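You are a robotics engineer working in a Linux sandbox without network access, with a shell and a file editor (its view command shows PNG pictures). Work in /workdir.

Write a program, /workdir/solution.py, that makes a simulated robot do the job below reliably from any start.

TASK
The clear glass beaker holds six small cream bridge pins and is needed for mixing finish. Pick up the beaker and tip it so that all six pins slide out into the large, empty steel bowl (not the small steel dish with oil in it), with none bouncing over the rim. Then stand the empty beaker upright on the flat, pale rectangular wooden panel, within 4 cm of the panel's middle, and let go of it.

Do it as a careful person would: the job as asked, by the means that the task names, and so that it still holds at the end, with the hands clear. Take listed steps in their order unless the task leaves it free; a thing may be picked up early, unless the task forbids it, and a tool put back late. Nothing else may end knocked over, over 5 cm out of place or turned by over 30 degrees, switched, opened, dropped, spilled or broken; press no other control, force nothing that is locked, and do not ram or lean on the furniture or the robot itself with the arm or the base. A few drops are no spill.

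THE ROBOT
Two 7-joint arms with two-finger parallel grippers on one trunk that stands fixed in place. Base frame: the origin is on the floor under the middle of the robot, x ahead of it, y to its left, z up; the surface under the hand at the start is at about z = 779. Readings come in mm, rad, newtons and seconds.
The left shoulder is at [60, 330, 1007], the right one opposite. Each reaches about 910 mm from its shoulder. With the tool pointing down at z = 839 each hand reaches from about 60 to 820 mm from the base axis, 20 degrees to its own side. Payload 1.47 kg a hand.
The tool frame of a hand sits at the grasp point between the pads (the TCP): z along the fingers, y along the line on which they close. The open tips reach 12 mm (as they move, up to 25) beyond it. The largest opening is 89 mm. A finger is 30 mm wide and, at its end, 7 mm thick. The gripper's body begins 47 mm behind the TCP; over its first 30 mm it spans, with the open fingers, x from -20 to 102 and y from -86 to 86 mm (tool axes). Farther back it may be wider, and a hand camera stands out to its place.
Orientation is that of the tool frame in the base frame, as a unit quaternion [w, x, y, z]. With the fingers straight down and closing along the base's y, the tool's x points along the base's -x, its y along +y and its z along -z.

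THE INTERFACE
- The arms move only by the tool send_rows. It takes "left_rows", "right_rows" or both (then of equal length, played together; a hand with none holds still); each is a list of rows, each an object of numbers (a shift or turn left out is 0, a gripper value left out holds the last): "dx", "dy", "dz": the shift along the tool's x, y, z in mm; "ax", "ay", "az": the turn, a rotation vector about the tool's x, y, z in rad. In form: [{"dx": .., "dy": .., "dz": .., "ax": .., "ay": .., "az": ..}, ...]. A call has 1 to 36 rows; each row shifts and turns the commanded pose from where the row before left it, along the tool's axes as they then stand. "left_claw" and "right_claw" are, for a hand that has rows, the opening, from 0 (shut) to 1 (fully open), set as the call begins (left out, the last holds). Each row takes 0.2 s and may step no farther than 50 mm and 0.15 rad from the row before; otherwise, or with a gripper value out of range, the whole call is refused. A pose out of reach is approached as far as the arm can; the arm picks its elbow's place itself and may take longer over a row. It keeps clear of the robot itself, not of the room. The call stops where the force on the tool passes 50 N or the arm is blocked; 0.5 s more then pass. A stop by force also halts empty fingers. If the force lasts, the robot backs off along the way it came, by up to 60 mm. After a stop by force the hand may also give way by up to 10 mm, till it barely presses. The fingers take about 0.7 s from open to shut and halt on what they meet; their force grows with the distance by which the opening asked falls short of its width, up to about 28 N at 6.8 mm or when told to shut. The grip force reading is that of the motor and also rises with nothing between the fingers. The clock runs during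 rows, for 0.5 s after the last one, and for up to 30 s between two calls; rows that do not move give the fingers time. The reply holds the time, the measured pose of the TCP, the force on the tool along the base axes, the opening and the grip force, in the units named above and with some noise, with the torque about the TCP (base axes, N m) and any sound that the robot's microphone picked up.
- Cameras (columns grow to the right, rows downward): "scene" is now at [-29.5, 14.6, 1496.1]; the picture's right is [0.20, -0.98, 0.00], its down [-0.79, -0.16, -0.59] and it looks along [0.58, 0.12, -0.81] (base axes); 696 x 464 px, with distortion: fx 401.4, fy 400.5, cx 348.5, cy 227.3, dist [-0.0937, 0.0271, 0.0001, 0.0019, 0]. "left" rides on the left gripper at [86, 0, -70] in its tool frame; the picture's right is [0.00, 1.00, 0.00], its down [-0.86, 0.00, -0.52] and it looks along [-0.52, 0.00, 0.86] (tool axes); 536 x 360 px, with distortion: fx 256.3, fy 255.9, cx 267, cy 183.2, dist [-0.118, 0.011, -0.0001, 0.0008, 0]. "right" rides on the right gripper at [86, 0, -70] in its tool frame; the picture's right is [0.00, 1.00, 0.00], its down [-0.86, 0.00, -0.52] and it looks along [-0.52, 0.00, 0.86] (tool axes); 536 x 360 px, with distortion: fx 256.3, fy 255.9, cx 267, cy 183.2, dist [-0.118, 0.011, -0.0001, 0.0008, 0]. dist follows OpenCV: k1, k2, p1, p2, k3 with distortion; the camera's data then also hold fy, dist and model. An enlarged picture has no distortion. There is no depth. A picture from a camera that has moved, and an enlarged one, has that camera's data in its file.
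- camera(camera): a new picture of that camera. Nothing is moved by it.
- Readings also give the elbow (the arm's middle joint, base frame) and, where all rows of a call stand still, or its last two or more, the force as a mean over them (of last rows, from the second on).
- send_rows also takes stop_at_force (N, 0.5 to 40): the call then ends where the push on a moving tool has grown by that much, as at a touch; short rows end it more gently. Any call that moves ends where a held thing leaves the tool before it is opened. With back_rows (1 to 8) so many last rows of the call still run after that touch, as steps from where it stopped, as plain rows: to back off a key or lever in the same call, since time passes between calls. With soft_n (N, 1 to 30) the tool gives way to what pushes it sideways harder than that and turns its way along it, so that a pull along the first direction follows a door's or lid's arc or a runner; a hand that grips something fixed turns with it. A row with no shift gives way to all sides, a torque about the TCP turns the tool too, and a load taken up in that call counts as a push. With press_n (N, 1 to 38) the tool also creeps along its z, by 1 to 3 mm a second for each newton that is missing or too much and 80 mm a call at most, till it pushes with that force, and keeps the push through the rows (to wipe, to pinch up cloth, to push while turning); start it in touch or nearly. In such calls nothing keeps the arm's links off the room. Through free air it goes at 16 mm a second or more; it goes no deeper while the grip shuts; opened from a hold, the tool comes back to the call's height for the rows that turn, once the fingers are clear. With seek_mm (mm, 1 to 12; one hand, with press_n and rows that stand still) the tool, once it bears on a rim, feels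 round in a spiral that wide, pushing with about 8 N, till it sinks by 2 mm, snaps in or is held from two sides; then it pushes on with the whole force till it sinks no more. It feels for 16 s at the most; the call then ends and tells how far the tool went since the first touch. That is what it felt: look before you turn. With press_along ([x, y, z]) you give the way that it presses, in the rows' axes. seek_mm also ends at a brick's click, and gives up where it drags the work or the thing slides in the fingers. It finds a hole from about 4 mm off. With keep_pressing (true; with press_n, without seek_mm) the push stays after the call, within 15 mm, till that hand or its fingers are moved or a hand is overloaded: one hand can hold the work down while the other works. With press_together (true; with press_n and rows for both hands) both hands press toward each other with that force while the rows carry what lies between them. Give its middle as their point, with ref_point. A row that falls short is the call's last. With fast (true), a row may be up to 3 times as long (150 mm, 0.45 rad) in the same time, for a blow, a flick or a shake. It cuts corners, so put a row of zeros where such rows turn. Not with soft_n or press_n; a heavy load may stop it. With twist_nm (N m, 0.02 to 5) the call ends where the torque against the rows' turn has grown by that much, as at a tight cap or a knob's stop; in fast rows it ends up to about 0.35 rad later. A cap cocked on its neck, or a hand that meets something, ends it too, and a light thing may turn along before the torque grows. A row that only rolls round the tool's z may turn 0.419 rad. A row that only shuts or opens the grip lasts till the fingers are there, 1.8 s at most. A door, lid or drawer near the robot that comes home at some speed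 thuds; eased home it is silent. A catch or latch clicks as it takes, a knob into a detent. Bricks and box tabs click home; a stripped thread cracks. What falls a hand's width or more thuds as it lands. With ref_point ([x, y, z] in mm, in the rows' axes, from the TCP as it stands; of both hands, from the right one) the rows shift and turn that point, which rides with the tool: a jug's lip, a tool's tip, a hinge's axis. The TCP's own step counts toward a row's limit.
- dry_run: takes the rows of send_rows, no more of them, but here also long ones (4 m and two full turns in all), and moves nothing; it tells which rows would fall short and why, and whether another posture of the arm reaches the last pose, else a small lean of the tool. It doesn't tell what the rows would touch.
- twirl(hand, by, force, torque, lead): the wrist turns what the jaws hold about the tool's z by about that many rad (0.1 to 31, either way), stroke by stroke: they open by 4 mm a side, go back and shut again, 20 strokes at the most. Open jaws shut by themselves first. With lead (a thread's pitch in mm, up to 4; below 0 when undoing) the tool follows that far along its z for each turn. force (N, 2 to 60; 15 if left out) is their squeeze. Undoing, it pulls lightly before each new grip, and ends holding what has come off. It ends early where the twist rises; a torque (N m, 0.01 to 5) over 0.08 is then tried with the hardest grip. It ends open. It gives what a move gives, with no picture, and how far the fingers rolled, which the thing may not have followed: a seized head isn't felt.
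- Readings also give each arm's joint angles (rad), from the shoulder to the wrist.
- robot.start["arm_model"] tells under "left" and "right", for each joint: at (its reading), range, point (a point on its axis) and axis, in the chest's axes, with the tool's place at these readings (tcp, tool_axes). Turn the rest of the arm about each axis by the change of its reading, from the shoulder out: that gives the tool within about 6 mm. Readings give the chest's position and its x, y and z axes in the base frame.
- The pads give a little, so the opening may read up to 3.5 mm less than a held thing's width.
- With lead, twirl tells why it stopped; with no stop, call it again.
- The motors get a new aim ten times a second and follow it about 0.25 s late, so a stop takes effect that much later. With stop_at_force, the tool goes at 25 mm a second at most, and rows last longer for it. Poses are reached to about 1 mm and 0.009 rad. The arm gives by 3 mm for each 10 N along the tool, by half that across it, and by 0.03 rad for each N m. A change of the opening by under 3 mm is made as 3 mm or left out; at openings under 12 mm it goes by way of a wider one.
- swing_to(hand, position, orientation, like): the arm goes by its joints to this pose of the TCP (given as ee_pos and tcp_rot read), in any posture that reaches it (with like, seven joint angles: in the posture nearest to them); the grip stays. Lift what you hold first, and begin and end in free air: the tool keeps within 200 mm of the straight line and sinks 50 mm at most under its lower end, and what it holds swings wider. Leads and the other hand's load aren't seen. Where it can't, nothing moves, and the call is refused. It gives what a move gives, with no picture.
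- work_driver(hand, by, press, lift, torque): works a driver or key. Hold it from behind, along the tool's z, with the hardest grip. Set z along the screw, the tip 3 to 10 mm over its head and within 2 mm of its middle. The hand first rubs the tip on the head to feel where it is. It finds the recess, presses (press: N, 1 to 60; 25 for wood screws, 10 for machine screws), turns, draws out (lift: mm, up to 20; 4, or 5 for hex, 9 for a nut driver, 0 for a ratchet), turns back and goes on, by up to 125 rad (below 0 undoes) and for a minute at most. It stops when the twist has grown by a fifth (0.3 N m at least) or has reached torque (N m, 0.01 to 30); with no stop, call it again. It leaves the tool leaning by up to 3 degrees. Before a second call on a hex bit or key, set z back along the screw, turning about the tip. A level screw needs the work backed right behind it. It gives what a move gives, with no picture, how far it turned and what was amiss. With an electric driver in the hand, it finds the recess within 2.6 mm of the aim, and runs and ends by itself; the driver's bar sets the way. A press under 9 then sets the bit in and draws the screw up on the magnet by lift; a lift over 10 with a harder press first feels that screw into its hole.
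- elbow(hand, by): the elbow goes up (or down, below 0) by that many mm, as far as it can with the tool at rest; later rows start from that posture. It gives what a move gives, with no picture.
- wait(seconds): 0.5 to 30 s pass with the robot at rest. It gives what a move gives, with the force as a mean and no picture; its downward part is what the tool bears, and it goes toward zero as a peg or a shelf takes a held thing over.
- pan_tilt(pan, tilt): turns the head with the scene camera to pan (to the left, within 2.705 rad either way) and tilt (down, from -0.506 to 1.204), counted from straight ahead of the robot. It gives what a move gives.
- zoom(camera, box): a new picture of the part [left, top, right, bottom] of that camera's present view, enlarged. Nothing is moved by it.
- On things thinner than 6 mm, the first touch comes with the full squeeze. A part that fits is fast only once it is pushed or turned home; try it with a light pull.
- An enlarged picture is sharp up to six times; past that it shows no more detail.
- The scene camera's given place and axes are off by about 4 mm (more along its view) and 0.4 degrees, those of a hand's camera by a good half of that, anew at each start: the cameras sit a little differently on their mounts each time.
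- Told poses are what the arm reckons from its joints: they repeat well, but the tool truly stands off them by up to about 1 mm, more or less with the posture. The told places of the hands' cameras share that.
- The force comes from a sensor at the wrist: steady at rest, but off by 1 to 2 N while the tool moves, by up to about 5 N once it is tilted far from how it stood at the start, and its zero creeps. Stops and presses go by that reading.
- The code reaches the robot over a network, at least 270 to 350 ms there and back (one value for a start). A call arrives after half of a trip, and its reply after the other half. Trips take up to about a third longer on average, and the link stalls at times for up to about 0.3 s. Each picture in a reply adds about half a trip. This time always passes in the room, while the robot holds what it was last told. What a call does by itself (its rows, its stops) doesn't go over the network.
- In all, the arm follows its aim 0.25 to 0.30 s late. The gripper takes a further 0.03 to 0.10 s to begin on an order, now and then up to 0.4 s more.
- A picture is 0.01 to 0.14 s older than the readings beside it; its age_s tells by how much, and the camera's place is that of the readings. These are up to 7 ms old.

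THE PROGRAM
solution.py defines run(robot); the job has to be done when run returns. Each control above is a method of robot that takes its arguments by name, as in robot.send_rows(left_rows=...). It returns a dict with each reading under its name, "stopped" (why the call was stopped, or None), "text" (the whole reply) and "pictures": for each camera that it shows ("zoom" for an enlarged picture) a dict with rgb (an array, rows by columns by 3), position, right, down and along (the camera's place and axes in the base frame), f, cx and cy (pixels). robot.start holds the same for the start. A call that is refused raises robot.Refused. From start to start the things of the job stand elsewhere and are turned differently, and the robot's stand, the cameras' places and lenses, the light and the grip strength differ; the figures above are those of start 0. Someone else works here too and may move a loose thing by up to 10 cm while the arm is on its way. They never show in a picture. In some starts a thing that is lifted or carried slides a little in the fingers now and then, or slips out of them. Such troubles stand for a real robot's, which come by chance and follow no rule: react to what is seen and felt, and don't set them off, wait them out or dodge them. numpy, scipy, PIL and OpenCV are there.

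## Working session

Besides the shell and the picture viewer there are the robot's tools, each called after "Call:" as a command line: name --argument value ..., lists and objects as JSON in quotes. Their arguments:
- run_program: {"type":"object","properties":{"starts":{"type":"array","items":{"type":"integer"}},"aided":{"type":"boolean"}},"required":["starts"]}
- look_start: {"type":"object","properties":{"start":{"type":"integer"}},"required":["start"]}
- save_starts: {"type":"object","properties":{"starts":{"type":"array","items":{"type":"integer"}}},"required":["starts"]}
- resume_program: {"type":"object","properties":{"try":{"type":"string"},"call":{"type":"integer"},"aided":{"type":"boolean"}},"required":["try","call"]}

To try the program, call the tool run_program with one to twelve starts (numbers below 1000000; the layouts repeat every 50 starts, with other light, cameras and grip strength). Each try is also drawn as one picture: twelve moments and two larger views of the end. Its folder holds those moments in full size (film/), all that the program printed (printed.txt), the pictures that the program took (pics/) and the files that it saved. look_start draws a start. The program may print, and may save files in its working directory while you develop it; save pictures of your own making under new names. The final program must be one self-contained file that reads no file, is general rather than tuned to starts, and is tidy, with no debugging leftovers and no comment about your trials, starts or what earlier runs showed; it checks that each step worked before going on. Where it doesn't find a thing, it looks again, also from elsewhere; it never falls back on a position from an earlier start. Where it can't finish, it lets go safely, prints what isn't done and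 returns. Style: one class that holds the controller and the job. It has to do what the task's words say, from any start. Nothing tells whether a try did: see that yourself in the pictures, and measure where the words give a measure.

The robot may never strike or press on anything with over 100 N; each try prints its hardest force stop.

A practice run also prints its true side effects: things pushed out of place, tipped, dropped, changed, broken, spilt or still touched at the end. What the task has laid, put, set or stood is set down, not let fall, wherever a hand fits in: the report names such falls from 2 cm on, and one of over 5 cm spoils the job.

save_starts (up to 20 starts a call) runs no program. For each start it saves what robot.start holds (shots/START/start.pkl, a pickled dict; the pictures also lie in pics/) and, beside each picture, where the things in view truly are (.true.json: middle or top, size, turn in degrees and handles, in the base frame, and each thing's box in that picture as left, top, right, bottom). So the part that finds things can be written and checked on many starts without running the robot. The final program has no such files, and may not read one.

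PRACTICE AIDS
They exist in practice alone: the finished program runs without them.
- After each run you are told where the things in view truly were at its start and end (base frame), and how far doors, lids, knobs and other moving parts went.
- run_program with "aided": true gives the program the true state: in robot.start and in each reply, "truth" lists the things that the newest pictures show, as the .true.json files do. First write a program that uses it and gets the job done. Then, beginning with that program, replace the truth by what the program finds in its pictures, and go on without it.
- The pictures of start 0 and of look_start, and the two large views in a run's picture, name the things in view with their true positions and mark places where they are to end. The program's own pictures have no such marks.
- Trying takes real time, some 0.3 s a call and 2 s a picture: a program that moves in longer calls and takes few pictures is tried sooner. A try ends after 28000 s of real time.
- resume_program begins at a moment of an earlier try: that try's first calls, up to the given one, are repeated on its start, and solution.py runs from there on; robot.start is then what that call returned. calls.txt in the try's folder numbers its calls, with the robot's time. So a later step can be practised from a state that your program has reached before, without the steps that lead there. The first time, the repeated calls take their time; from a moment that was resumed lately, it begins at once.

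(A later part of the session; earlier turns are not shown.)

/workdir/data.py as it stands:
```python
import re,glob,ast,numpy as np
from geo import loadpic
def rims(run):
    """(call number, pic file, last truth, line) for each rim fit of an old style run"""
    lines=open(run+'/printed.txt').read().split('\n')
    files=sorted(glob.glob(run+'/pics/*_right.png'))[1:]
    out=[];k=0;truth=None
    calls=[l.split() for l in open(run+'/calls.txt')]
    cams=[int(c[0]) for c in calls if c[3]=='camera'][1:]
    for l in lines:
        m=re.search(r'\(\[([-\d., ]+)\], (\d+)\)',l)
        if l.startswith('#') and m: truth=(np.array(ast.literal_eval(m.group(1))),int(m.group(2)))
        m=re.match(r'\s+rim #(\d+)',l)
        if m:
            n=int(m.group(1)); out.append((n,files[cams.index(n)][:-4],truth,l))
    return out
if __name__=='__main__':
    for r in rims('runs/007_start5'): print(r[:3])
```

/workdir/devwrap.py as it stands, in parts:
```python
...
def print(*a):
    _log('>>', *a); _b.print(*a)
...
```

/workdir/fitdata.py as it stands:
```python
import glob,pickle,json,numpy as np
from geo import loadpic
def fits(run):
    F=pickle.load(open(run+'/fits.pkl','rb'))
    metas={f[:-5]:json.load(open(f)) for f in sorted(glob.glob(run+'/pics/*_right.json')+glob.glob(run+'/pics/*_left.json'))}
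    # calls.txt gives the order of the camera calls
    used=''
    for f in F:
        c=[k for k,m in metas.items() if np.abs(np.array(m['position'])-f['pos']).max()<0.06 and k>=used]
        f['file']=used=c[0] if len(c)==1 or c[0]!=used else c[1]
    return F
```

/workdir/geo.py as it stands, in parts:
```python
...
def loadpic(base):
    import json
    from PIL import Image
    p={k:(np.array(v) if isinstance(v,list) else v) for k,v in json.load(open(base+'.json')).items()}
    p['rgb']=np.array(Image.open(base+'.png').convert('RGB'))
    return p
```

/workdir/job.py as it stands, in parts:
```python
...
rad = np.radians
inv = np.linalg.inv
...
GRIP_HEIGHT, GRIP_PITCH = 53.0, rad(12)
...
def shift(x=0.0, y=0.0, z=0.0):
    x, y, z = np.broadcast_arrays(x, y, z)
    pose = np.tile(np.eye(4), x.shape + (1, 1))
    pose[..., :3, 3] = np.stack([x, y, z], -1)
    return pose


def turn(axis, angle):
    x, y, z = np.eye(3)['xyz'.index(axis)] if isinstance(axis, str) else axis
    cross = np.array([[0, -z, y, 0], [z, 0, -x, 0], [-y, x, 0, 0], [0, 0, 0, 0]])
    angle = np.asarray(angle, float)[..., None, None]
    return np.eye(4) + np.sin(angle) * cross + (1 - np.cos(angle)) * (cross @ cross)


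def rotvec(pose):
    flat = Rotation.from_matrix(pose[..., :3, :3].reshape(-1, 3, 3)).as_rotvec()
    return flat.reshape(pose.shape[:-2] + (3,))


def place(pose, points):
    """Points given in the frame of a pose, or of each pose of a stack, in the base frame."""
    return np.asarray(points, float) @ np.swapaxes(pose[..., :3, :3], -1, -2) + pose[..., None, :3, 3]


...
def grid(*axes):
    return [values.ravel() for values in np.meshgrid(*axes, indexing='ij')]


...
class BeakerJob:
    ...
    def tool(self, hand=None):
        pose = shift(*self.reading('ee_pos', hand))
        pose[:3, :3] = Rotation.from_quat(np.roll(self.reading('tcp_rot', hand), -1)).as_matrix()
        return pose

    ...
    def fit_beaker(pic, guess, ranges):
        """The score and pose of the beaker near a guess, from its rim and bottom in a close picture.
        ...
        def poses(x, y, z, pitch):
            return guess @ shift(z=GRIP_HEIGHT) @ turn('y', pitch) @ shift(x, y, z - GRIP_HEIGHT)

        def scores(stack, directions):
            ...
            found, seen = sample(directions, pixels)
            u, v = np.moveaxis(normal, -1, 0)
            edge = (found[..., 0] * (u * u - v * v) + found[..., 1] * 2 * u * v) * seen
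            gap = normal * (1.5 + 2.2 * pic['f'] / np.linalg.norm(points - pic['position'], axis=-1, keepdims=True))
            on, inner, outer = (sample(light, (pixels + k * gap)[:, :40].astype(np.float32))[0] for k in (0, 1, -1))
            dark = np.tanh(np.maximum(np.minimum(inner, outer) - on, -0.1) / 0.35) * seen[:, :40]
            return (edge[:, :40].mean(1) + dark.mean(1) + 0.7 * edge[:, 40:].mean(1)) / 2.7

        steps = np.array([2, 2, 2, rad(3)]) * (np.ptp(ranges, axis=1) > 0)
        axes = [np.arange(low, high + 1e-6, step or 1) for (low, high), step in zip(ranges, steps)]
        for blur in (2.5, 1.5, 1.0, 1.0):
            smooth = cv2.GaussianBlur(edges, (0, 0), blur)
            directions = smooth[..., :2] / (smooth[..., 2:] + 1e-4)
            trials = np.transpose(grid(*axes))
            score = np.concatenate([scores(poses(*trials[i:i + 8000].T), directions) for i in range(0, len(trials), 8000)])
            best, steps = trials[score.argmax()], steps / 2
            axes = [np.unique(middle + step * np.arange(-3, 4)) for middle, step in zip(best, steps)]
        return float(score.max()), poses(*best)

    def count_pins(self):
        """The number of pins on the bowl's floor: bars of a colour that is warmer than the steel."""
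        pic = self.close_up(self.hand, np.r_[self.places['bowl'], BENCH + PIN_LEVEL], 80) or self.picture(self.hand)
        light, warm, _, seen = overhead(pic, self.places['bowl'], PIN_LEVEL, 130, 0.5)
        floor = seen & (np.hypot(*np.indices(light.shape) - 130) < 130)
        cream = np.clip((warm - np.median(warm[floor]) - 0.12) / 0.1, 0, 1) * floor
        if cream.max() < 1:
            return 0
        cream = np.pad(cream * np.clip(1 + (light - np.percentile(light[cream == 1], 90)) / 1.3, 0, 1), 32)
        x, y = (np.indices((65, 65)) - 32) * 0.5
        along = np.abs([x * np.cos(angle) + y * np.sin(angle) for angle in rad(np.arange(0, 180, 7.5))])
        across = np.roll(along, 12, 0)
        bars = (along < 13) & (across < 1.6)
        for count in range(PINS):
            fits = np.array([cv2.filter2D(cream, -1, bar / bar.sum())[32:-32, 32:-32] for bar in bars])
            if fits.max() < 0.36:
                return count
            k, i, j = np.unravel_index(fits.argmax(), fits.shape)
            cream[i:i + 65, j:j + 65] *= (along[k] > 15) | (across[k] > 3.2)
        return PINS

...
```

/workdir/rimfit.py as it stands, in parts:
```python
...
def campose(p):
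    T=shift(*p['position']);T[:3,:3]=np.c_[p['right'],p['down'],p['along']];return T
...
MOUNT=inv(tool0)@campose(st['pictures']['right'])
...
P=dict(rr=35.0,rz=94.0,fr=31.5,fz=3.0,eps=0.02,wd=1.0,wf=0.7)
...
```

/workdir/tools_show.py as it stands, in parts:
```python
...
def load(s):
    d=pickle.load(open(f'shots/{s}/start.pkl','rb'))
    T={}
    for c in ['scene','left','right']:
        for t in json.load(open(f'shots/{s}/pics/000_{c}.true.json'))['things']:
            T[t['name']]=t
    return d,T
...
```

```bash
cd /workdir && cat runs/009_start31/log.txt | cut -c1-230; cat geo.py; cat tune2.py; cat falsefit.py
```

```text
     match #0 beaker reach 800 0.47 [499.  77.] err [4. 5.]
     match #0 beaker reach 800 0.48 [493.  70.] err [-2. -2.]
     match #0 beaker reach 800 0.76 [498.  66.] err [ 3. -6.]
     match #1 beaker reach 30 0.78 [500.  68.] err [ 5. -4.]
     match #1 bowl reach 800 0.49 [106.5 492. ] err [-694.5  725. ]
     match #1 bowl reach 800 0.68 [ 789.2 -234.2] err [-11.8  -1.2]
     match #1 bowl reach 800 0.41 [ 947.1 -471.2] err [ 146.1 -238.2]
     match #2 bowl reach 30 0.72 [ 792.2 -232.7] err [-8.8  0.3]
     match #2 panel reach 800 1.00 [501.8 240.5] err [4.8 9.5]
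     match #2 panel reach 800 1.00 [496.5 231.8] err [-0.5  0.8]
     match #2 panel reach 800 1.00 [500. 229.] err [ 3. -2.]
     match #3 panel reach 30 1.00 [500.  238.8] err [3.  7.8]
#4 7s send_rows l n8 [310, 460, 1227] [1.07, -0.89, -0.61, 1.68, -0.56, 2.17, -2.83] F [0.2, -0.8, 0.0] op 88.7 0.1 ([495.0, 72.0, 827.0], 0) 
     match #5 beaker reach 130 0.68 [498.  76.] err [3. 4.]
     match #6 bowl reach 130 0.39 [ 777.2 -220.2] err [-23.8  12.8]
     match #7 bowl reach 130 0.74 [ 790.2 -233.7] err [-10.8  -0.7]
     match #8 panel reach 130 1.00 [501.  238.8] err [4.  7.8]
#9 11s pan_tilt r n0 [370, -128, 1108] [0.98, -0.38, -0.32, 1.99, -0.12, 1.51, -2.45] F [-0.1, 0.1, 0.1] op 88.7 0.0 ([495.0, 72.0, 827.0], 0) 
     strain min 0.00 of 47 [0.31, 0.49, 0.1, 2.05, 1.72, 1.16, -2.54]
     strain min 0.00 of 288 [1.07, 1.56, -1.52, 1.28, 0.63, 0.97, -1.34]
#11 14s swing_to r n0 [517, -6, 1021] [0.85, 0.42, -0.78, 1.92, 1.57, 1.7, -2.25] F [0.0, -0.2, -0.4] op 88.7 0.0 ([495.0, 72.0, 827.0], 0) 
#12 16s send_rows r n3 [516, -6, 943] [0.8, 0.57, -0.73, 1.94, 1.63, 1.73, -2.4] F [0.0, 0.1, -0.2] op 88.7 0.1 ([495.0, 72.0, 827.0], 0) 
     match #13 beaker reach 130 0.51 [494.  73.] err [-1.  1.]
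     rim #14 0.69 in hand [  77.8    3.9 -110.1] pitch 0.0 tilt 0.0 err (array([-0.2,  0.7,  0. ]), 0)
#15 22s send_rows r n21 [513, -9, 840] [0.72, 0.8, -0.64, 1.9, 1.71, 1.76, -2.57] F [0.1, 0.0, -0.3] op 88.7 0.0 ([495.0, 72.0, 827.0], 0) 
     rim #16 0.75 in hand [79.  -1.4 -5.5] pitch 0.0 tilt 0.0 err (array([ 0.8, -0.1,  2.2]), 0)
#17 26s send_rows r n9 [504, 34, 832] [0.79, 0.81, -0.6, 1.9, 1.78, 1.69, -2.56] F [-0.1, 0.0, -0.2] op 88.7 0.0 ([495.0, 72.0, 827.0], 0) 
     rim #18 0.79 in hand [33.9  0.2  3. ] pitch 0.1 tilt 0.0 err (array([ 0.4, -0.7,  2. ]), 0)
#19 28s send_rows r n7 [496, 67, 832] [0.83, 0.8, -0.56, 1.89, 1.82, 1.63, -2.54] F [0.0, -0.2, -0.2] op 88.7 0.1 ([495.0, 72.0, 827.0], 0) 
     rim #20 0.69 in hand [1.1 0.1 1.9] pitch -0.1 tilt 0.0 err (array([ 0.1, -0.3,  1.8]), 0)
#21 31s send_rows r n5 [496, 67, 832] [0.83, 0.8, -0.56, 1.89, 1.82, 1.63, -2.54] F [0.1, -0.2, -0.3] op 67.9 26.7 ([496.0, 72.0, 827.0], 0) 
#22 33s send_rows r n3 [496, 67, 847] [0.83, 0.76, -0.57, 1.9, 1.8, 1.62, -2.52] F [0.0, 0.0, -1.4] op 67.9 28.2 ([495.0, 72.0, 842.0], 0) 
     rim #23 0.73 in hand [ 1.  -1.   1.8] pitch -1.1 tilt 1.0 err (array([ 0.7, -0. ,  1.6]), 0)
#24 36s send_rows r n4 [497, 67, 892] [0.87, 0.66, -0.62, 1.93, 1.77, 1.61, -2.46] F [-0.1, 0.0, -1.4] op 68.4 14.1 ([496.0, 76.0, 840.0], 10) 
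     rim #25 0.65 in hand [  6.   -0.8 -47.5] pitch -10.5 tilt 10.3 err (array([-0.6,  1.4, -0.5]), 10)
>>    !! slid #25 [ -2.8  -0.  -48.5] -11 deg
>> Setback: the beaker has slid in the fingers.
     rim #26 0.64 in hand [  6.1  -0.8 -47.7] pitch -10.9 tilt 10.7 err (array([-0.6,  1.5, -0.7]), 10)
#27 42s send_rows r n3 [496, 71, 941] [1.0, 0.48, -0.7, 1.94, 1.59, 1.41, -2.28] F [-0.3, 0.3, -1.2] op 68.4 27.9 ([496.0, 70.0, 888.0], 0) 
     rim #28 0.64 in hand [  6.3  -0.3 -48.2] pitch -11.3 tilt 1.0 err (array([-0.2,  1.3, -0.5]), 0)
#29 46s send_rows r n6 [495, 71, 894] [0.98, 0.59, -0.68, 1.93, 1.65, 1.45, -2.35] F [0.3, 0.4, -1.0] op 68.4 28.1 ([495.0, 70.0, 841.0], 1) 
     rim #30 0.63 in hand [  6.3   0.  -47.2] pitch -10.9 tilt 0.5 err (array([-0.5,  2.1, -0.6]), 1)
#31 51s send_rows r n16 [495, 71, 880] [0.96, 0.62, -0.67, 1.93, 1.67, 1.45, -2.37] F [-0.3, 0.1, -0.2] op 68.4 28.2 ([495.0, 71.0, 827.0], 1) STOP stopped in row 12 (right hand): the force on the tool changed by as much as was as
#32 53s send_rows r n5 [495, 71, 880] [0.97, 0.62, -0.67, 1.93, 1.67, 1.45, -2.37] F [-0.3, 0.0, -0.3] op 88.7 0.2 ([495.0, 70.0, 827.0], 0) 
#33 56s send_rows r n7 [511, 0, 911] [0.87, 0.54, -0.73, 1.96, 1.53, 1.55, -2.38] F [-0.2, 0.2, 0.0] op 88.7 0.1 ([495.0, 70.0, 827.0], 0) 
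#34 57s send_rows r n4 [511, -1, 1021] [0.93, 0.33, -0.8, 1.91, 1.4, 1.53, -2.15] F [-0.4, 0.3, -0.4] op 88.7 0.1 ([495.0, 70.0, 827.0], 0) 
#35 58s send_rows l n1 [310, 460, 1227] [1.07, -0.89, -0.61, 1.68, -0.56, 2.17, -2.83] F [-0.2, -0.3, 0.2] op 88.7 0.1 ([495.0, 70.0, 827.0], 0) 
     match #36 beaker reach 130 0.65 [497.2  73.7] err [2.2 3.7]
     match #37 bowl reach 130 0.52 [ 803.3 -230.2] err [2.3 2.8]
     match #38 bowl reach 130 0.63 [ 811.  -250.3] err [ 10.  -17.3]
     match #39 panel reach 130 1.00 [500.6 239.2] err [3.6 8.2]
#40 62s pan_tilt r n0 [511, -1, 1021] [0.93, 0.33, -0.79, 1.91, 1.4, 1.53, -2.15] F [-0.2, 0.1, -0.4] op 88.7 0.0 ([495.0, 70.0, 827.0], 0) 
     strain min 0.00 of 47 [0.3, 0.48, 0.11, 2.06, 1.72, 1.16, -2.54]
     strain min 0.00 of 288 [0.97, 1.58, -1.55, 1.17, 0.66, 0.99, -1.35]
#42 64s swing_to r n0 [515, -9, 1022] [0.85, 0.41, -0.79, 1.93, 1.56, 1.7, -2.25] F [-0.2, -0.1, -0.5] op 88.7 0.0 ([495.0, 70.0, 827.0], 0) 
#43 65s send_rows r n3 [516, -8, 942] [0.78, 0.56, -0.7, 1.94, 1.62, 1.72, -2.41] F [-0.4, 0.0, -0.6] op 88.7 0.0 ([495.0, 70.0, 827.0], 0) 
     match #44 beaker reach 130 0.59 [495.2  71.7] err [0.2 1.7]
     rim #45 0.70 in hand [  77.2    3.5 -108.9] pitch 0.3 tilt 0.0 err (array([0.1, 0.9, 0.5]), 0)
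#46 71s send_rows r n21 [513, -10, 840] [0.72, 0.8, -0.64, 1.9, 1.71, 1.76, -2.58] F [-0.3, -0.1, -0.4] op 88.7 0.1 ([495.0, 70.0, 827.0], 0) 
     rim #47 0.75 in hand [78.4 -0.4 -5. ] pitch 0.1 tilt 0.0 err (array([0.5, 0. , 2.2]), 0)
#48 75s send_rows r n9 [504, 32, 832] [0.79, 0.81, -0.61, 1.9, 1.78, 1.69, -2.56] F [-0.3, -0.3, -0.5] op 88.7 0.0 ([495.0, 70.0, 827.0], 0) 
     rim #49 0.77 in hand [34.4 -0.6  3.1] pitch -0.2 tilt 0.0 err (array([ 0.7, -0.5,  2. ]), 0)
#50 78s send_rows r n7 [496, 66, 832] [0.83, 0.8, -0.57, 1.89, 1.82, 1.64, -2.54] F [-0.2, -0.2, -0.7] op 88.7 0.0 ([495.0, 70.0, 827.0], 0) 
     rim #51 0.68 in hand [-0.6 -0.   2.3] pitch 0.2 tilt 0.0 err (array([ 0.5, -0.8,  2. ]), 0)
#52 80s send_rows r n5 [496, 66, 832] [0.83, 0.8, -0.57, 1.89, 1.82, 1.64, -2.54] F [-0.2, -0.3, -0.4] op 67.6 27.5 ([496.0, 71.0, 827.0], 0) 
#53 82s send_rows r n3 [496, 66, 847] [0.83, 0.76, -0.58, 1.9, 1.8, 1.63, -2.52] F [-0.3, -0.3, -0.6] op 67.9 0.2 ([495.0, 76.0, 828.0], 3) 
     rim #54 0.76 in hand [  6.2  -0.  -12.5] pitch -2.3 tilt 2.4 err (array([-0.9, -0.2,  1.4]), 2)
>>    !! slid #54 [  5.7  -0.  -12.9] -2 deg
#55 86s send_rows r n5 [498, 60, 904] [0.89, 0.61, -0.65, 1.95, 1.72, 1.58, -2.42] F [-0.3, -0.2, -1.5] op 68.7 28.0 ([496.0, 74.0, 864.0], 2) 
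     rim #56 0.76 in hand [ 10.8  -1.  -31.8] pitch -4.5 tilt 2.3 err (array([-0.3, -0.6,  2.7]), 2)
>>    !! slid #56 [  8.2   0.  -32.8] -5 deg
>> Setback: the beaker has slid in the fingers.
     rim #57 0.76 in hand [ 10.3  -1.  -31.6] pitch -4.1 tilt 2.0 err (array([-0.1, -1.1,  2.9]), 2)
#58 91s send_rows r n1 [498, 57, 925] [0.92, 0.55, -0.67, 1.95, 1.67, 1.54, -2.37] F [-0.3, -0.3, -1.5] op 68.7 27.1 ([497.0, 70.0, 884.0], 1) 
     rim #59 0.76 in hand [ 10.5  -1.3 -31.3] pitch -4.5 tilt 0.1 err (array([-0.5, -0.7,  3. ]), 1)
#60 94s send_rows r n6 [498, 57, 880] [0.9, 0.66, -0.65, 1.93, 1.72, 1.57, -2.44] F [-0.2, -0.5, -1.2] op 68.4 27.9 ([496.0, 69.0, 835.0], 0) 
     rim #61 0.66 in hand [ 35.5  -0.5 -28. ] pitch -51.8 tilt 47.2 err (array([-6.9, 28.2, 10.1]), 0)
>>    !! slid #61 [ -1.5   0.  -48.4] -52 deg
#62 98s send_rows r n10 [497, 64, 880] [1.06, 0.56, -0.73, 1.92, 1.51, 1.29, -2.27] F [-0.7, 0.9, -0.4] op 68.4 28.0 ([498.0, 63.0, 833.0], 17) STOP stopped in row 6 (right hand): the force on the tool changed by as much as was as
#63 100s send_rows r n10 [498, 64, 880] [1.1, 0.55, -0.74, 1.91, 1.46, 1.24, -2.22] F [-0.2, -0.4, 0.0] op 68.4 28.4 ([500.0, 60.0, 834.0], 21) STOP stopped in row 3 (right hand): the force on the tool changed by as much as was as
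#64 101s send_rows r n13 [497, 66, 880] [1.11, 0.55, -0.74, 1.91, 1.44, 1.22, -2.2] F [-0.4, -0.2, -0.1] op 68.4 27.9 ([499.0, 61.0, 835.0], 22) STOP stopped in row 3 (right hand): the force on the tool changed by as much as was a
#65 103s send_rows r n5 [497, 66, 880] [1.11, 0.55, -0.74, 1.91, 1.44, 1.22, -2.2] F [-0.3, -0.1, -0.3] op 88.7 0.1 ([504.0, 41.0, 827.0], 0) 
#66 106s send_rows r n7 [511, 8, 928] [1.05, 0.43, -0.81, 1.93, 1.29, 1.3, -2.17] F [-0.2, 0.0, -0.4] op 88.7 0.1 ([504.0, 41.0, 827.0], 0) 
#67 107s send_rows r n4 [511, 8, 1023] [1.11, 0.28, -0.88, 1.84, 1.15, 1.35, -1.97] F [-0.2, -0.1, -0.3] op 88.7 0.1 ([504.0, 41.0, 827.0], 0) 
#68 108s send_rows l n1 [310, 460, 1226] [1.07, -0.89, -0.61, 1.68, -0.57, 2.17, -2.83] F [-0.5, -0.3, 0.0] op 88.7 0.1 ([504.0, 41.0, 827.0], 0) 
     match #69 beaker reach 130 0.57 [507.5  45.2] err [3.5 4.2]
     match #70 bowl reach 130 0.71 [ 804.  -230.3] err [3.  2.7]
     match #71 panel reach 130 1.00 [500.6 239.2] err [3.6 8.2]
#72 111s pan_tilt r n0 [511, 8, 1022] [1.11, 0.28, -0.88, 1.84, 1.15, 1.35, -1.97] F [-0.2, -0.1, -0.4] op 88.7 0.0 ([504.0, 41.0, 827.0], 0) 
     strain min 0.00 of 47 [0.24, 0.46, 0.11, 2.1, 1.71, 1.17, -2.56]
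     strain min 0.00 of 288 [1.0, 1.57, -1.54, 1.17, 0.64, 1.01, -1.32]
#74 114s swing_to r n0 [536, -33, 1022] [0.67, 0.55, -0.71, 1.71, 1.51, 1.9, -2.25] F [-0.3, -0.1, -0.3] op 88.7 0.0 ([504.0, 41.0, 827.0], 0) 
#75 115s send_rows r n3 [536, -35, 942] [0.62, 0.69, -0.65, 1.73, 1.52, 1.88, -2.39] F [-0.3, -0.1, -0.2] op 88.7 0.1 ([504.0, 41.0, 827.0], 0) 
     match #76 beaker reach 130 0.55 [503.5  42.2] err [-0.5  1.2]
     rim #77 0.67 in hand [  79.1    4.4 -109. ] pitch 0.1 tilt 0.0 err (array([-0.1,  0.8,  0.2]), 0)
#78 122s send_rows r n21 [532, -36, 841] [0.59, 0.89, -0.6, 1.7, 1.58, 1.87, -2.55] F [-0.1, -0.2, -0.4] op 88.7 0.0 ([504.0, 41.0, 827.0], 0) 
     rim #79 0.67 in hand [78.2 -0.3 -6.8] pitch 0.1 tilt 0.0 err (array([0.7, 0.6, 2. ]), 0)
#80 125s send_rows r n9 [517, 4, 831] [0.64, 0.88, -0.56, 1.74, 1.62, 1.79, -2.55] F [-0.5, -0.4, -0.5] op 88.7 0.0 ([504.0, 41.0, 827.0], 0) 
     rim #81 0.71 in hand [34.  -0.6  3.7] pitch -0.0 tilt 0.0 err (array([ 0.9, -0.6,  2.2]), 0)
#82 128s send_rows r n7 [506, 37, 832] [0.71, 0.86, -0.55, 1.75, 1.67, 1.74, -2.53] F [-0.2, -0.3, -0.3] op 88.7 0.1 ([504.0, 41.0, 827.0], 0) 
     rim #83 0.63 in hand [-0.6 -0.4  2.6] pitch 0.0 tilt 0.0 err (array([ 1.3, -0.8,  2.5]), 0)
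#84 131s send_rows r n5 [506, 37, 832] [0.71, 0.86, -0.55, 1.75, 1.67, 1.74, -2.54] F [-0.3, -0.4, -0.4] op 69.3 27.9 ([505.0, 42.0, 827.0], 0) 
#85 132s send_rows r n3 [506, 37, 847] [0.71, 0.83, -0.55, 1.77, 1.66, 1.74, -2.52] F [-0.4, -0.3, -1.5] op 69.3 28.1 ([505.0, 42.0, 841.0], 0) 
     rim #86 0.71 in hand [ 2.2 -0.5  1.3] pitch -2.3 tilt 2.3 err (array([-0.3,  1.1,  1. ]), 0)
#87 136s send_rows r n4 [506, 37, 892] [0.74, 0.73, -0.59, 1.8, 1.63, 1.75, -2.45] F [-0.2, -0.3, -1.6] op 69.3 27.8 ([505.0, 42.0, 887.0], 0) 
     rim #88 0.69 in hand [ 2.2 -0.5  1.1] pitch -2.3 tilt 2.2 err (array([-0.8,  1. ,  1.1]), 0)
     strain min 0.00 of 24 [1.0, 1.53, -1.48, 1.18, 0.56, 0.99, -1.29]
#89 143s send_rows r n20 [756, -339, 986] [0.87, 0.72, -1.16, 1.7, 1.35, 0.73, -1.9] F [-0.1, -0.2, -1.2] op 69.3 27.8 ([759.0, -342.0, 980.0], 54) 
     rim #90 0.62 in hand [3.4 0.2 2.3] pitch -1.5 tilt 53.3 err (array([ 1.4,  2.1, -0.4]), 54)
     match #91 bowl reach 130 0.48 [ 803.5 -226.1] err [2.5 6.9]
     match #92 bowl reach 130 0.74 [ 804.  -230.3] err [3.  2.7]
#93 150s send_rows r n17 [770, -287, 905] [1.02, 1.13, -1.26, 1.56, 1.01, 0.67, -1.57] F [-0.1, -0.2, -1.0] op 69.3 28.1 ([772.0, -293.0, 900.0], 85) 
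     rim #94 0.60 in hand [ 2.9 -0.5  2.6] pitch -1.9 tilt 83.8 err (array([ 1.8,  2.3, -1. ]), 85)
     match #95 bowl reach 130 0.47 [ 801.2 -235. ] err [ 0.2 -2. ]
#96 156s send_rows r n12 [774, -279, 893] [1.03, 1.28, -1.35, 1.46, 0.88, 0.75, -1.46] F [-0.1, -0.1, -1.1] op 69.3 27.4 ([776.0, -285.0, 890.0], 98) 
     rim #97 0.64 in hand [ 1.2 -0.5  3. ] pitch -0.0 tilt 97.7 err (array([ 0.3,  2.3, -0.6]), 98)
#98 163s send_rows r n23 [780, -256, 887] [1.0, 1.53, -1.48, 1.18, 0.56, 0.98, -1.28] F [-0.3, -0.1, -0.8] op 69.3 27.9 ([781.0, -263.0, 887.0], 125) 
     rim #99 0.74 in hand [ 2.2 -0.3  3. ] pitch -1.1 tilt 124.1 err (array([ 1.1,  1.6, -2.3]), 125)
#100 171s send_rows r n25 [758, -337, 986] [0.87, 0.72, -1.16, 1.68, 1.32, 0.74, -1.87] F [-0.2, 0.7, -1.1] op 69.3 27.8 ([760.0, -340.0, 980.0], 55) 
     rim #101 0.61 in hand [ 0.  -0.8  2.5] pitch 0.4 tilt 55.2 err (array([0.1, 2.1, 1.7]), 55)
     match #102 bowl reach 130 0.47 [ 803.1 -226. ] err [2.1 7. ]
     count 6 [[786.0, -212.0, 796.0], [776.0, -184.0, 796.0], [793.0, -193.0, 796.0], [805.0, -197.0, 796.0], [818.0, -225.0, 796.0], [817.0, -212.0, 796.0]]
#104 180s send_rows r n20 [505, 35, 894] [0.73, 0.72, -0.57, 1.8, 1.62, 1.74, -2.46] F [0.3, -0.1, -1.0] op 67.9 25.3 ([503.0, 41.0, 888.0], 0) 
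     rim #105 0.72 in hand [ 2.7 -0.3  1.6] pitch -1.1 tilt 1.5 err (array([-0.2,  0.3,  1.9]), 0)
     match #106 panel reach 130 1.00 [500.1 239.6] err [3.1 8.6]
     strain min 0.00 of 12 [0.99, 0.53, -0.5, 1.91, 1.95, 1.24, -2.33]
#107 185s send_rows r n9 [500, 235, 879] [1.01, 0.78, -0.41, 1.7, 2.1, 1.18, -2.37] F [-0.1, -0.8, -1.7] op 67.6 24.6 ([500.0, 241.0, 871.0], 3) 
     rim #108 0.71 in hand [ 2.8  0.8 -0.3] pitch -3.4 tilt 3.4 err (array([0. , 0.2, 1.2]), 3)
     match #109 panel reach 130 0.82 [498.  224.9] err [ 1.  -6.1]
#110 189s send_rows r n3 [499, 230, 860] [1.0, 0.81, -0.4, 1.7, 2.12, 1.2, -2.4] F [-0.1, 0.0, -1.6] op 67.6 24.8 ([499.0, 236.0, 852.0], 3) 
     rim #111 0.74 in hand [ 2.3 -0.5 -1.4] pitch -2.6 tilt 2.9 err (array([0.4, 0.4, 0.8]), 3)
#112 194s send_rows r n17 [499, 230, 848] [0.99, 0.83, -0.39, 1.7, 2.13, 1.2, -2.43] F [0.0, 0.2, -0.1] op 67.6 24.7 ([499.0, 235.0, 840.0], 2) STOP stopped in row 11 (right hand): the force on the tool changed by as much as was a
#113 196s send_rows r n5 [499, 230, 848] [0.99, 0.83, -0.39, 1.7, 2.13, 1.2, -2.43] F [-0.2, -0.1, -0.3] op 88.7 0.1 ([499.0, 237.0, 839.0], 0) 
#114 198s send_rows r n7 [502, 154, 864] [0.92, 0.69, -0.43, 1.89, 2.03, 1.3, -2.48] F [0.0, -0.1, -0.4] op 88.7 0.1 ([499.0, 237.0, 839.0], 0) 
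#115 199s send_rows r n1 [503, 149, 856] [0.91, 0.7, -0.43, 1.89, 2.02, 1.31, -2.48] F [-0.1, -0.2, -0.3] op 88.7 0.1 ([499.0, 237.0, 839.0], 0) 
     rim #116 0.68 in hand [83.9 -0.4 -9. ] pitch -0.4 tilt 0.0 err (array([ 0.9, -0.2,  1.8]), 0)
#117 202s send_rows r n5 [503, 149, 856] [0.91, 0.7, -0.43, 1.89, 2.02, 1.31, -2.48] F [-0.1, -0.1, -0.1] op 88.7 0.0 ([499.0, 237.0, 839.0], 0) 
#118 204s send_rows r n6 [503, 148, 1022] [0.99, 0.36, -0.5, 1.91, 1.82, 1.17, -2.19] F [-0.4, 0.1, -0.4] op 88.7 0.1 ([499.0, 237.0, 839.0], 0) 
     match #119 panel reach 130 0.98 [500.6 239.8] err [3.6 8.8]
>> Done: the pins lie in the bowl and the beaker stands on the panel.
import numpy as np, cv2
from scipy.spatial.transform import Rotation as Rot
def project(p,P):
    d=np.asarray(P,float)-p['position']
    z=d@p['along']; x=(d@p['right'])/z; y=(d@p['down'])/z
    ok=z>1
    if 'dist' in p:
        k1,k2,p1,p2,k3=p['dist']; r2=x*x+y*y; ok&=r2<2.6
        g=1+r2*(k1+r2*(k2+r2*k3))
        x,y=x*g+2*p1*x*y+p2*(r2+2*x*x), y*g+p1*(r2+2*y*y)+2*p2*x*y
    return np.stack([np.where(ok,p['f']*x+p['cx'],-1e4),np.where(ok,p.get('fy',p['f'])*y+p['cy'],-1e4)],-1)
def ray(p,uv):
    K=np.array([[p['f'],0,p['cx']],[0,p.get('fy',p['f']),p['cy']],[0,0,1]])
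    xy=cv2.undistortPoints(np.array(uv,float).reshape(-1,1,2),K,np.array(p.get('dist',np.zeros(5)),float)).reshape(-1,2)
    d=xy[:,:1]*p['right']+xy[:,1:]*p['down']+p['along']
    return d/np.linalg.norm(d,axis=1,keepdims=True)
def tri(obs):
    A=np.zeros((3,3));b=np.zeros(3)
    for p,uv in obs:
        d=ray(p,uv)[0];M=np.eye(3)-np.outer(d,d);A+=M;b+=M@p['position']
    return np.linalg.solve(A,b)
def loadpic(base):
    import json
    from PIL import Image
    p={k:(np.array(v) if isinstance(v,list) else v) for k,v in json.load(open(base+'.json')).items()}
    p['rgb']=np.array(Image.open(base+'.png').convert('RGB'))
    return p
from tune import *
if __name__=='__main__':
    K=[dict(far=True,wf=0.7,eps=1e-4,br=31.2),dict(far=True,wf=0.7,eps=1e-4),dict(far=True,wf=0.7,eps=1e-4,br=31.2,rr=35.3),dict(far=True,wf=0.5,eps=1e-4,br=31.2),dict(far=True,wf=0.7,eps=5e-5,br=31.2),dict(far=True,wf=0.7,eps=1e-4,br=31.2,wd=0.7,gapmm=2.6)]
    with Pool(2) as P:
        for r in P.imap(ev,K): print(*r,flush=True)
from fitdata import *
from job import *
from multiprocessing import Pool
np.set_printoptions(precision=2,suppress=True,linewidth=200)
def one(r):
    out=[]
    for f in fits(r):
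        p=loadpic(f['file']); g=f['guess']
        if f['ranges'][3][0]==0:
            t=BeakerJob.fit_beaker(p,g,f['ranges'])[0]
            span=f['ranges'][0][1]
            fl=[BeakerJob.fit_beaker(p,g@shift(a*(span+18),b*(span+18)),f['ranges'])[0] for a,b in ((1,0),(0,1),(0,-1),(-1,0))]
            out.append('%s n%d span %d true %.2f false %s'%(r[-8:],f['n'],span,t,np.array(fl)))
        elif f['n']%4==0:
            t=BeakerJob.fit_beaker(p,g,f['ranges'])[0]
            a=BeakerJob.fit_beaker(p,g,[(-16,16),(-3,3),(-50,-20),rad([-60,24])])[0]
            b=BeakerJob.fit_beaker(p,g,[(-16,16),(-3,3),(-50,40),rad([-60,-24])])[0]
            c=BeakerJob.fit_beaker(p,g,[(-16,16),(-3,3),(20,40),rad([-60,24])])[0]
            out.append('%s n%d hand true %.2f false %.2f %.2f %.2f'%(r[-8:],f['n'],t,a,b,c))
    return '\n'.join(out)
with Pool(2) as P:
    for o in P.imap(one,sorted(glob.glob('runs/008*'))[:4]): print(o)
```

```bash
cd /workdir && cat > t61.py <<'E'
from fitdata import *
from job import *
import time
np.set_printoptions(precision=2,suppress=True,linewidth=200)
F=fits('runs/009_start31')
for f in F:
    if f['n'] in (57,59,61,30,28):
        p=loadpic(f['file']); g=f['guess']
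        for band in ([-60,-36],[-36,-15],[-15,6],[6,24]):
            t0=time.time()
            s,B=BeakerJob.fit_beaker(p,g,[(-16,16),(-3,3),(-50,40),rad(band)])
            rel=inv(g)@B
            print(f['n'],band,'%.2f'%s,place(rel,[[0,0,53]])[0]-[0,0,53],'%.1f'%np.degrees(rotvec(rel)[1]),'err',place(B,[[0,0,47.5]])[0]-f['truth']['centre'],'%.2fs'%(time.time()-t0))
E
python3 t61.py
```

```text
28 [-60, -36] 0.57 [ 21.86  -0.5  -37.98] -46.5 err [-4.36 21.16  7.88] 0.45s
28 [-36, -15] 0.64 [  6.27  -0.25 -48.2 ] -11.3 err [-0.17  1.27 -0.46] 0.37s
28 [-15, 6] 0.64 [  6.27  -0.25 -48.2 ] -11.2 err [-0.17  1.27 -0.46] 0.38s
28 [6, 24] 0.44 [16.23 -3.   39.85] 5.6 err [-3.16 25.13 84.62] 0.37s
30 [-60, -36] 0.57 [ 22.01  -0.25 -36.74] -46.5 err [-4.77 22.25  7.79] 0.45s
30 [-36, -15] 0.56 [ 14.82  -0.5  -47.67] -24.8 err [-2.14 11.63 -2.54] 0.42s
30 [-15, 6] 0.63 [  6.26  -0.   -47.17] -10.9 err [-0.46  2.13 -0.64] 0.40s
30 [6, 24] 0.33 [ 9.03  1.75 38.48] 15.4 err [-5.22 17.32 83.63] 0.36s
57 [-60, -36] 0.65 [ 36.24  -1.25 -24.61] -52.9 err [-6.53 28.46 10.91] 0.42s
57 [-36, -15] 0.67 [ 13.86  -1.75 -34.3 ] -7.1 err [-0.24  2.7   0.08] 0.37s
57 [-15, 6] 0.76 [ 10.3   -1.   -31.59] -4.1 err [-0.15 -1.12  2.9 ] 0.38s
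57 [6, 24] 0.62 [  8.24  -1.   -30.  ] -1.9 err [ 0.34 -3.28  4.56] 0.35s
59 [-60, -36] 0.66 [ 36.19  -1.5  -24.26] -52.9 err [-6.83 28.92  9.87] 0.41s
59 [-36, -15] 0.50 [ 33.99  -2.25 -34.64] -38.3 err [-5.23 25.13 -1.23] 0.37s
59 [-15, 6] 0.76 [ 10.49  -1.25 -31.27] -4.5 err [-0.47 -0.69  3.  ] 0.37s
59 [6, 24] 0.39 [15.55 -4.   25.43] 23.2 err [ 0.8   6.62 59.77] 0.34s
61 [-60, -36] 0.66 [ 35.54  -0.5  -28.01] -51.8 err [-6.95 28.15 10.11] 0.41s
61 [-36, -15] 0.61 [ 21.14  -0.5  -40.73] -16.1 err [-2.84 10.34 -3.08] 0.38s
61 [-15, 6] 0.68 [ 11.63  -1.5  -36.39] -4.9 err [0.46 0.62 1.88] 0.38s
61 [6, 24] 0.40 [ -6.01  -0.75 -55.16] 19.5 err [  4.51 -20.35 -14.95] 0.35s
```

```bash
cd /workdir && cat > t5.py <<'E'
from data import *
from job import *
import job, json
from rimfit import MOUNT, campose
np.set_printoptions(precision=2,suppress=True,linewidth=200)
sg=shift(-4, 0, GRIP_HEIGHT) @ turn('y', np.pi / 2 + GRIP_PITCH) @ turn('z', np.pi)
for n,f,truth,l in rims('runs/007_start5'):
    p=loadpic(f); tool=campose(p)@inv(MOUNT); g=tool@inv(sg)
    if np.linalg.norm(tool[:3,3]-truth[0])>75: continue
    print(n,f[-9:],truth)
    for band in ([-60,-36],[-36,-15],[-15,6],[6,24]):
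        s,B=BeakerJob.fit_beaker(p,g,[(-16,16),(-3,3),(-50,40),rad(band)])
        rel=inv(g)@B
        print('    ',band,'%.2f'%s,place(rel,[[0,0,53]])[0]-[0,0,53],'%.1f'%np.degrees(rotvec(rel)[1]),'tilt %.0f'%np.degrees(np.arccos(B[2,2])),'err',place(B,[[0,0,47.5]])[0]-truth[0])
E
python3 t5.py; grep -h "slid #" runs/00[89]*/log.txt
```

```text
13 016_right (array([445.,  22., 827.]), 0)
     [-60, -36] 0.23 [  9.97  -0.5  -26.01] -37.1 tilt 37 err [ -1.26 -20.26 -26.05]
     [-36, -15] 0.33 [-4.91 -0.5  16.28] -17.6 tilt 17 err [ -0.55 -36.65  15.43]
     [-15, 6] 0.30 [10.55 -1.5   9.75] -11.2 tilt 11 err [ -0.07 -21.78   8.69]
     [6, 24] 0.32 [23.49  0.75 34.51] 15.4 tilt 16 err [ -2.57 -11.38  33.52]
15 018_right (array([445.,  22., 827.]), 0)
     [-60, -36] 0.38 [24.08 -0.25 -9.94] -30.4 tilt 31 err [-3.28 28.37 -8.79]
     [-36, -15] 0.38 [24.08 -0.25 -9.94] -30.4 tilt 31 err [-3.28 28.37 -8.79]
     [-15, 6] 0.71 [-0.74 -0.25 -0.51] -0.7 tilt 1 err [-2.07  0.82 -0.27]
     [6, 24] 0.58 [ 0.71 -1.   -1.03] 2.3 tilt 2 err [-1.37  2.02 -0.78]
17 021_right (array([444.,  22., 827.]), 1)
     [-60, -36] 0.38 [14.45  0.75  1.8 ] -41.6 tilt 42 err [-2.85 19.22  3.84]
     [-36, -15] 0.39 [13.24  0.5   0.57] -38.2 tilt 39 err [-2.54 17.78  2.39]
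     [-15, 6] 0.70 [ 0.    1.25 -0.5 ] -0.4 tilt 1 err [-2.58  1.17  0.05]
     [6, 24] 0.70 [ 0.76  1.   -1.  ] -0.4 tilt 1 err [-2.36  1.93 -0.45]
19 023_right (array([443.,  22., 841.]), 1)
     [-60, -36] 0.37 [12.35  0.5   0.17] -36.8 tilt 37 err [-1.62 16.71  2.21]
     [-36, -15] 0.37 [ 26.78  -0.5  -10.59] -32.3 tilt 33 err [-1.2  30.88 -8.72]
     [-15, 6] 0.72 [ 0.    1.25 -0.5 ] -0.4 tilt 1 err [-1.7   1.1   0.35]
     [6, 24] 0.53 [ 4.64  1.25 -2.47] 2.6 tilt 2 err [-1.88  5.45 -1.59]
21 025_right (array([444.,  21., 848.]), 2)
     [-60, -36] 0.66 [ 24.7   1.  -35.8] -46.9 tilt 47 err [-3.31 31.55  5.65]
     [-36, -15] 0.48 [ 20.44   1.   -42.98] -34.5 tilt 35 err [-3.07 26.44 -2.33]
     [-15, 6] 0.62 [ -2.29   1.   -39.7 ] 1.5 tilt 1 err [-1.96  0.46 -0.17]
     [6, 24] 0.62 [ -2.29   1.   -39.7 ] 1.5 tilt 1 err [-1.96  0.46 -0.17]
24 029_right (array([ 595., -343.,  906.]), 67)
     [-60, -36] 0.59 [ 24.75   1.   -35.47] -47.2 tilt 20 err [  3.62  19.37 -26.75]
     [-36, -15] 0.38 [ 21.26   2.   -24.95] -38.3 tilt 28 err [  1.81  26.71 -19.02]
     [-15, 6] 0.53 [ -0.59   1.   -41.5 ] 1.5 tilt 66 err [-2.23 -0.06 -3.95]
     [6, 24] 0.53 [ -0.59   1.   -41.5 ] 1.5 tilt 66 err [-2.23 -0.06 -3.95]
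27 033_right (array([ 596., -333.,  906.]), 88)
     [-60, -36] 0.54 [ 24.71   1.5  -37.33] -45.8 tilt 40 err [  3.52   6.26 -32.63]
     [-36, -15] 0.40 [ 19.91   0.75 -19.38] -37.5 tilt 48 err [  3.17  23.14 -25.68]
     [-15, 6] 0.59 [  0.19   0.75 -42.51] 0.8 tilt 86 err [-1.59 -3.03 -5.27]
     [6, 24] 0.42 [ -7.79  -3.   -31.11] 6.0 tilt 91 err [0.36 7.55 4.79]
31 038_right (array([ 594., -274.,  912.]), 150)
     [-60, -36] 0.67 [ 23.6    0.5  -33.39] -47.3 tilt 103 err [  4.55 -23.93 -22.57]
     [-36, -15] 0.45 [ 19.08   0.75 -18.42] -37.9 tilt 112 err [  4.68 -12.21 -32.38]
     [-15, 6] 0.63 [ -1.31   0.75 -40.48] 1.5 tilt 150 err [-1.92 -3.65 -0.85]
     [6, 24] 0.63 [ -1.31   0.75 -40.48] 1.5 tilt 150 err [-1.92 -3.65 -0.85]
33 041_right (array([ 590., -332.,  943.]), 115)
     [-60, -36] 0.63 [ 24.49   1.   -34.93] -46.9 tilt 68 err [  2.3  -7.6 -31.6]
     [-36, -15] 0.46 [ 19.38   1.   -18.81] -37.9 tilt 77 err [  4.03   8.82 -32.81]
     [-15, 6] 0.68 [ -0.54   1.   -41.25] 0.8 tilt 115 err [-2.69 -2.35 -2.27]
     [6, 24] 0.68 [ -0.54   1.   -41.25] 0.8 tilt 115 err [-2.69 -2.35 -2.27]
35 043_right (array([445.,  -4., 868.]), 41)
     [-60, -36] 0.61 [ 22.67   0.75 -33.22] -46.9 tilt 4 err [ -4.13  26.73 -13.26]
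     [-36, -15] 0.48 [ 11.87   0.75 -45.08] -18.8 tilt 24 err [ -3.37   8.13 -14.23]
     [-15, 6] 0.62 [  0.88   0.5  -42.24] -1.9 tilt 41 err [-2.84  0.61 -3.85]
     [6, 24] 0.46 [ 10.79  -0.75 -52.14] 3.0 tilt 46 err [ -1.57   0.92 -17.51]
38 047_right (array([469., 226., 864.]), 26)
     [-60, -36] 0.58 [ 22.23   0.75 -33.51] -46.1 tilt 18 err [-0.58 27.79 -6.1 ]
     [-36, -15] 0.50 [  6.42   0.75 -43.6 ] -11.6 tilt 16 err [-2.66  5.94 -7.74]
     [-15, 6] 0.58 [  0.63   0.75 -41.51] -2.2 tilt 25 err [-3.15  0.97 -2.88]
     [6, 24] 0.47 [ -3.79   1.   -38.85] 3.0 tilt 31 err [-3.7  -2.11  1.76]
41 051_right (array([457., 202., 856.]), 40)
     [-60, -36] 0.57 [ 22.3    1.   -32.88] -46.9 tilt 4 err [ -0.87  27.15 -12.85]
     [-36, -15] 0.47 [ 15.38   1.25 -43.09] -28.1 tilt 14 err [ -2.42  13.45 -15.56]
     [-15, 6] 0.61 [  0.11   0.75 -41.03] -2.2 tilt 40 err [-2.96  1.38 -2.61]
     [6, 24] 0.60 [ -0.17   0.75 -40.78] -1.9 tilt 41 err [-2.96  1.31 -2.22]
>>    !! slid #32 [ 7.2 -0.  -1.8] -5 deg
>>    !! slid #36 [1.2 0.  0.3] 0 deg
>>    !! slid #43 [ 5.5  0.  -1.1] -5 deg
>>    !! slid #32 [ 5.7  0.  -2.6] -6 deg
>>    !! slid #47 [ 5.2  0.  -5.4] -5 deg
>>    !! slid #24 [ 4.2 -0.  -1.1] -6 deg
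>>    !! slid #34 [1.5 0.  0.9] -1 deg
>>    !! slid #23 [ 4.5  0.  -5.3] -5 deg
>>    !! slid #30 [-0.8  0.  -1.6] 2 deg
>>    !! slid #33 [ 4.2 -0.  -4.3] -4 deg
>>    !! slid #24 [ 5.5  0.  -2.1] -6 deg
>>    !! slid #32 [ 1.2 -0.   1.5] -0 deg
>>    !! slid #36 [ 3.2  0.  -1.3] -8 deg
>>    !! slid #27 [ -1.1  -0.  -11.2] -9 deg
>>    !! slid #25 [ -2.8  -0.  -48.5] -11 deg
>>    !! slid #54 [  5.7  -0.  -12.9] -2 deg
>>    !! slid #56 [  8.2   0.  -32.8] -5 deg
>>    !! slid #61 [ -1.5   0.  -48.4] -52 deg
```

```bash
cd /workdir && python3 - <<'E'
s=open('job.py').read()
old=s[s.index("        steps = np.array([2, 2, 2, rad(3)])"):s.index("    def count_pins")]
new='''        steps = np.array([2, 2, 2, rad(3)]) * (np.ptp(ranges, axis=1) > 0)
        trials = np.transpose(grid(*(np.arange(low, high + 1e-6, step or 1) for (low, high), step in zip(ranges, steps))))
        for blur in (2.5, 1.5, 1.0, 1.0):
            smooth = cv2.GaussianBlur(edges, (0, 0), blur)
            directions = smooth[..., :2] / (smooth[..., 2:] + 1e-4)
            score = np.concatenate([scores(poses(*trials[i:i + 8000].T), directions) for i in range(0, len(trials), 8000)])
            best, steps = trials[np.argsort(-score)[:30]], steps / 2
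            trials = np.unique(np.concatenate(best[:, None] + steps * np.transpose(grid(*[np.arange(-2, 3)] * 4))).round(5), axis=0)
        return float(score.max()), poses(*best[0])

'''
open('job_beam.py','w').write(s.replace(old,new))
E
cat > evalhand.py <<'E'
from fitdata import *
from data import rims
import job, job_beam, time, sys
from job import *
from rimfit import MOUNT, campose
from multiprocessing import Pool
np.set_printoptions(precision=1,suppress=True,linewidth=200)
sg=shift(-4, 0, GRIP_HEIGHT) @ turn('y', np.pi / 2 + GRIP_PITCH) @ turn('z', np.pi)
cases=[]
for r in sorted(glob.glob('runs/00[89]*')):
    for f in fits(r):
        if f['ranges'][3][0]!=0 and (f['n']%3==0 or r.endswith('31')): cases.append((r[5:],f['n'],f['file'],f['guess'],np.array(f['truth']['centre']),f['truth']['tilt']))
for n,f,truth,l in rims('runs/007_start5'):
    if n>=19 and n<=41: cases.append(('007_5',n,f,campose(loadpic(f))@inv(MOUNT)@inv(sg),truth[0],truth[1]))
def one(c):
    p=loadpic(c[2]); out=[]
    for M in (job,job_beam):
        t0=time.process_time()
        s,B=M.BeakerJob.fit_beaker(p,c[3],[(-16,16),(-3,3),(-50,40),rad([-18,18])])
        out.append((s,np.linalg.norm(place(B,[[0,0,47.5]])[0]-c[4]),abs(np.degrees(np.arccos(np.clip(B[2,2],-1,1)))-c[5]),time.process_time()-t0))
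    return out
if __name__=='__main__':
    cv2.setNumThreads(1)
    with Pool(2) as P: R=np.array(P.map(one,cases))
    np.set_printoptions(precision=2)
    print(len(R),R.mean(0),R.max(0),R.min(0)[:,0])
    for c,r in zip(cases,R):
        if r[:,1].max()>5 or r[:,2].max()>3: print(c[:2],r[:,:3].ravel())
E
time python3 evalhand.py
```

```text
67 [[0.67 3.06 0.79 0.66]
 [0.67 2.99 0.71 0.87]] [[0.77 6.28 5.8  0.74]
 [0.77 6.28 2.35 0.97]] [0.53 0.53]
('008_start7', 24) [0.62 5.54 0.2  0.62 5.54 0.2 ]
('009_start15', 24) [0.63 5.93 5.8  0.67 2.24 0.56]
('009_start22', 27) [0.59 5.17 0.75 0.59 5.17 0.75]
('009_start22', 30) [0.61 5.04 0.07 0.62 4.49 0.07]
('007_5', 27) [0.59 6.28 2.35 0.59 6.28 2.35]
real	0m56.412s
user	1m30.051s
sys	0m13.660s
```

```bash
cd /workdir && cp job_beam.py job.py && cat tools_show.py | head -30; ls shots/0 shots/0/pics; python3 -c "
import json;d=json.load(open('shots/0/pics/000_scene.true.json'));print(type(d));
for t in (d if isinstance(d,list) else d['things']): print(t)" | cut -c1-220; ls *.py
```

```text
import pickle, json, glob, numpy as np, sys
from PIL import Image
def load(s):
    d=pickle.load(open(f'shots/{s}/start.pkl','rb'))
    T={}
    for c in ['scene','left','right']:
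        for t in json.load(open(f'shots/{s}/pics/000_{c}.true.json'))['things']:
            T[t['name']]=t
    return d,T
if __name__=='__main__':
    for s in range(20):
        d,T=load(s)
        print(s, d['left_ee_pos'], d['right_ee_pos'], d['head pan, tilt'], d['chest position'])
        for n,t in T.items(): print('    ',n,t['centre'],t['size'],t['yaw'],t['foot_top_z'])
shots/0:
pics
start.pkl

shots/0/pics:
000_left.json
000_left.png
000_left.true.json
000_right.json
000_right.png
000_right.true.json
000_scene.json
000_scene.png
000_scene.true.json
<class 'dict'>
{'name': 'mixing beaker', 'centre': [445.0, 22.0, 827.0], 'size': [75.0, 71.0, 95.0], 'yaw': -90.0, 'tilt': 0, 'foot_top_z': [779.0, 874.0], 'box': [376, 208, 414, 262]}
{'name': 'steel parts dish', 'centre': [611.0, -263.0, 800.0], 'size': [150.0, 146.0, 42.0], 'yaw': 150.0, 'tilt': 0, 'foot_top_z': [779.0, 821.0], 'box': [495, 175, 563, 230]}
{'name': 'spruce panel', 'centre': [417.0, 321.0, 785.0], 'size': [200.0, 110.0, 12.0], 'yaw': 115.0, 'tilt': 0, 'foot_top_z': [779.0, 791.0], 'box': [206, 207, 303, 267]}
{'name': 'spare rosewood fretboard', 'centre': [585.0, 110.0, 783.0], 'size': [440.0, 58.0, 8.0], 'yaw': -90.0, 'tilt': 0, 'foot_top_z': [779.0, 787.0], 'box': [270, 173, 457, 218]}
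cnt.py
data.py
devlib.py
devwrap.py
evalhand.py
exp1.py
exp2.py
falsefit.py
fitdata.py
geo.py
job.py
job_beam.py
job_v1.py
kin.py
look.py
mont.py
ov.py
plan.py
prof.py
rimfit.py
solution.py
t1.py
t2.py
t5.py
t61.py
tools_show.py
tune.py
tune2.py
vis.py
```

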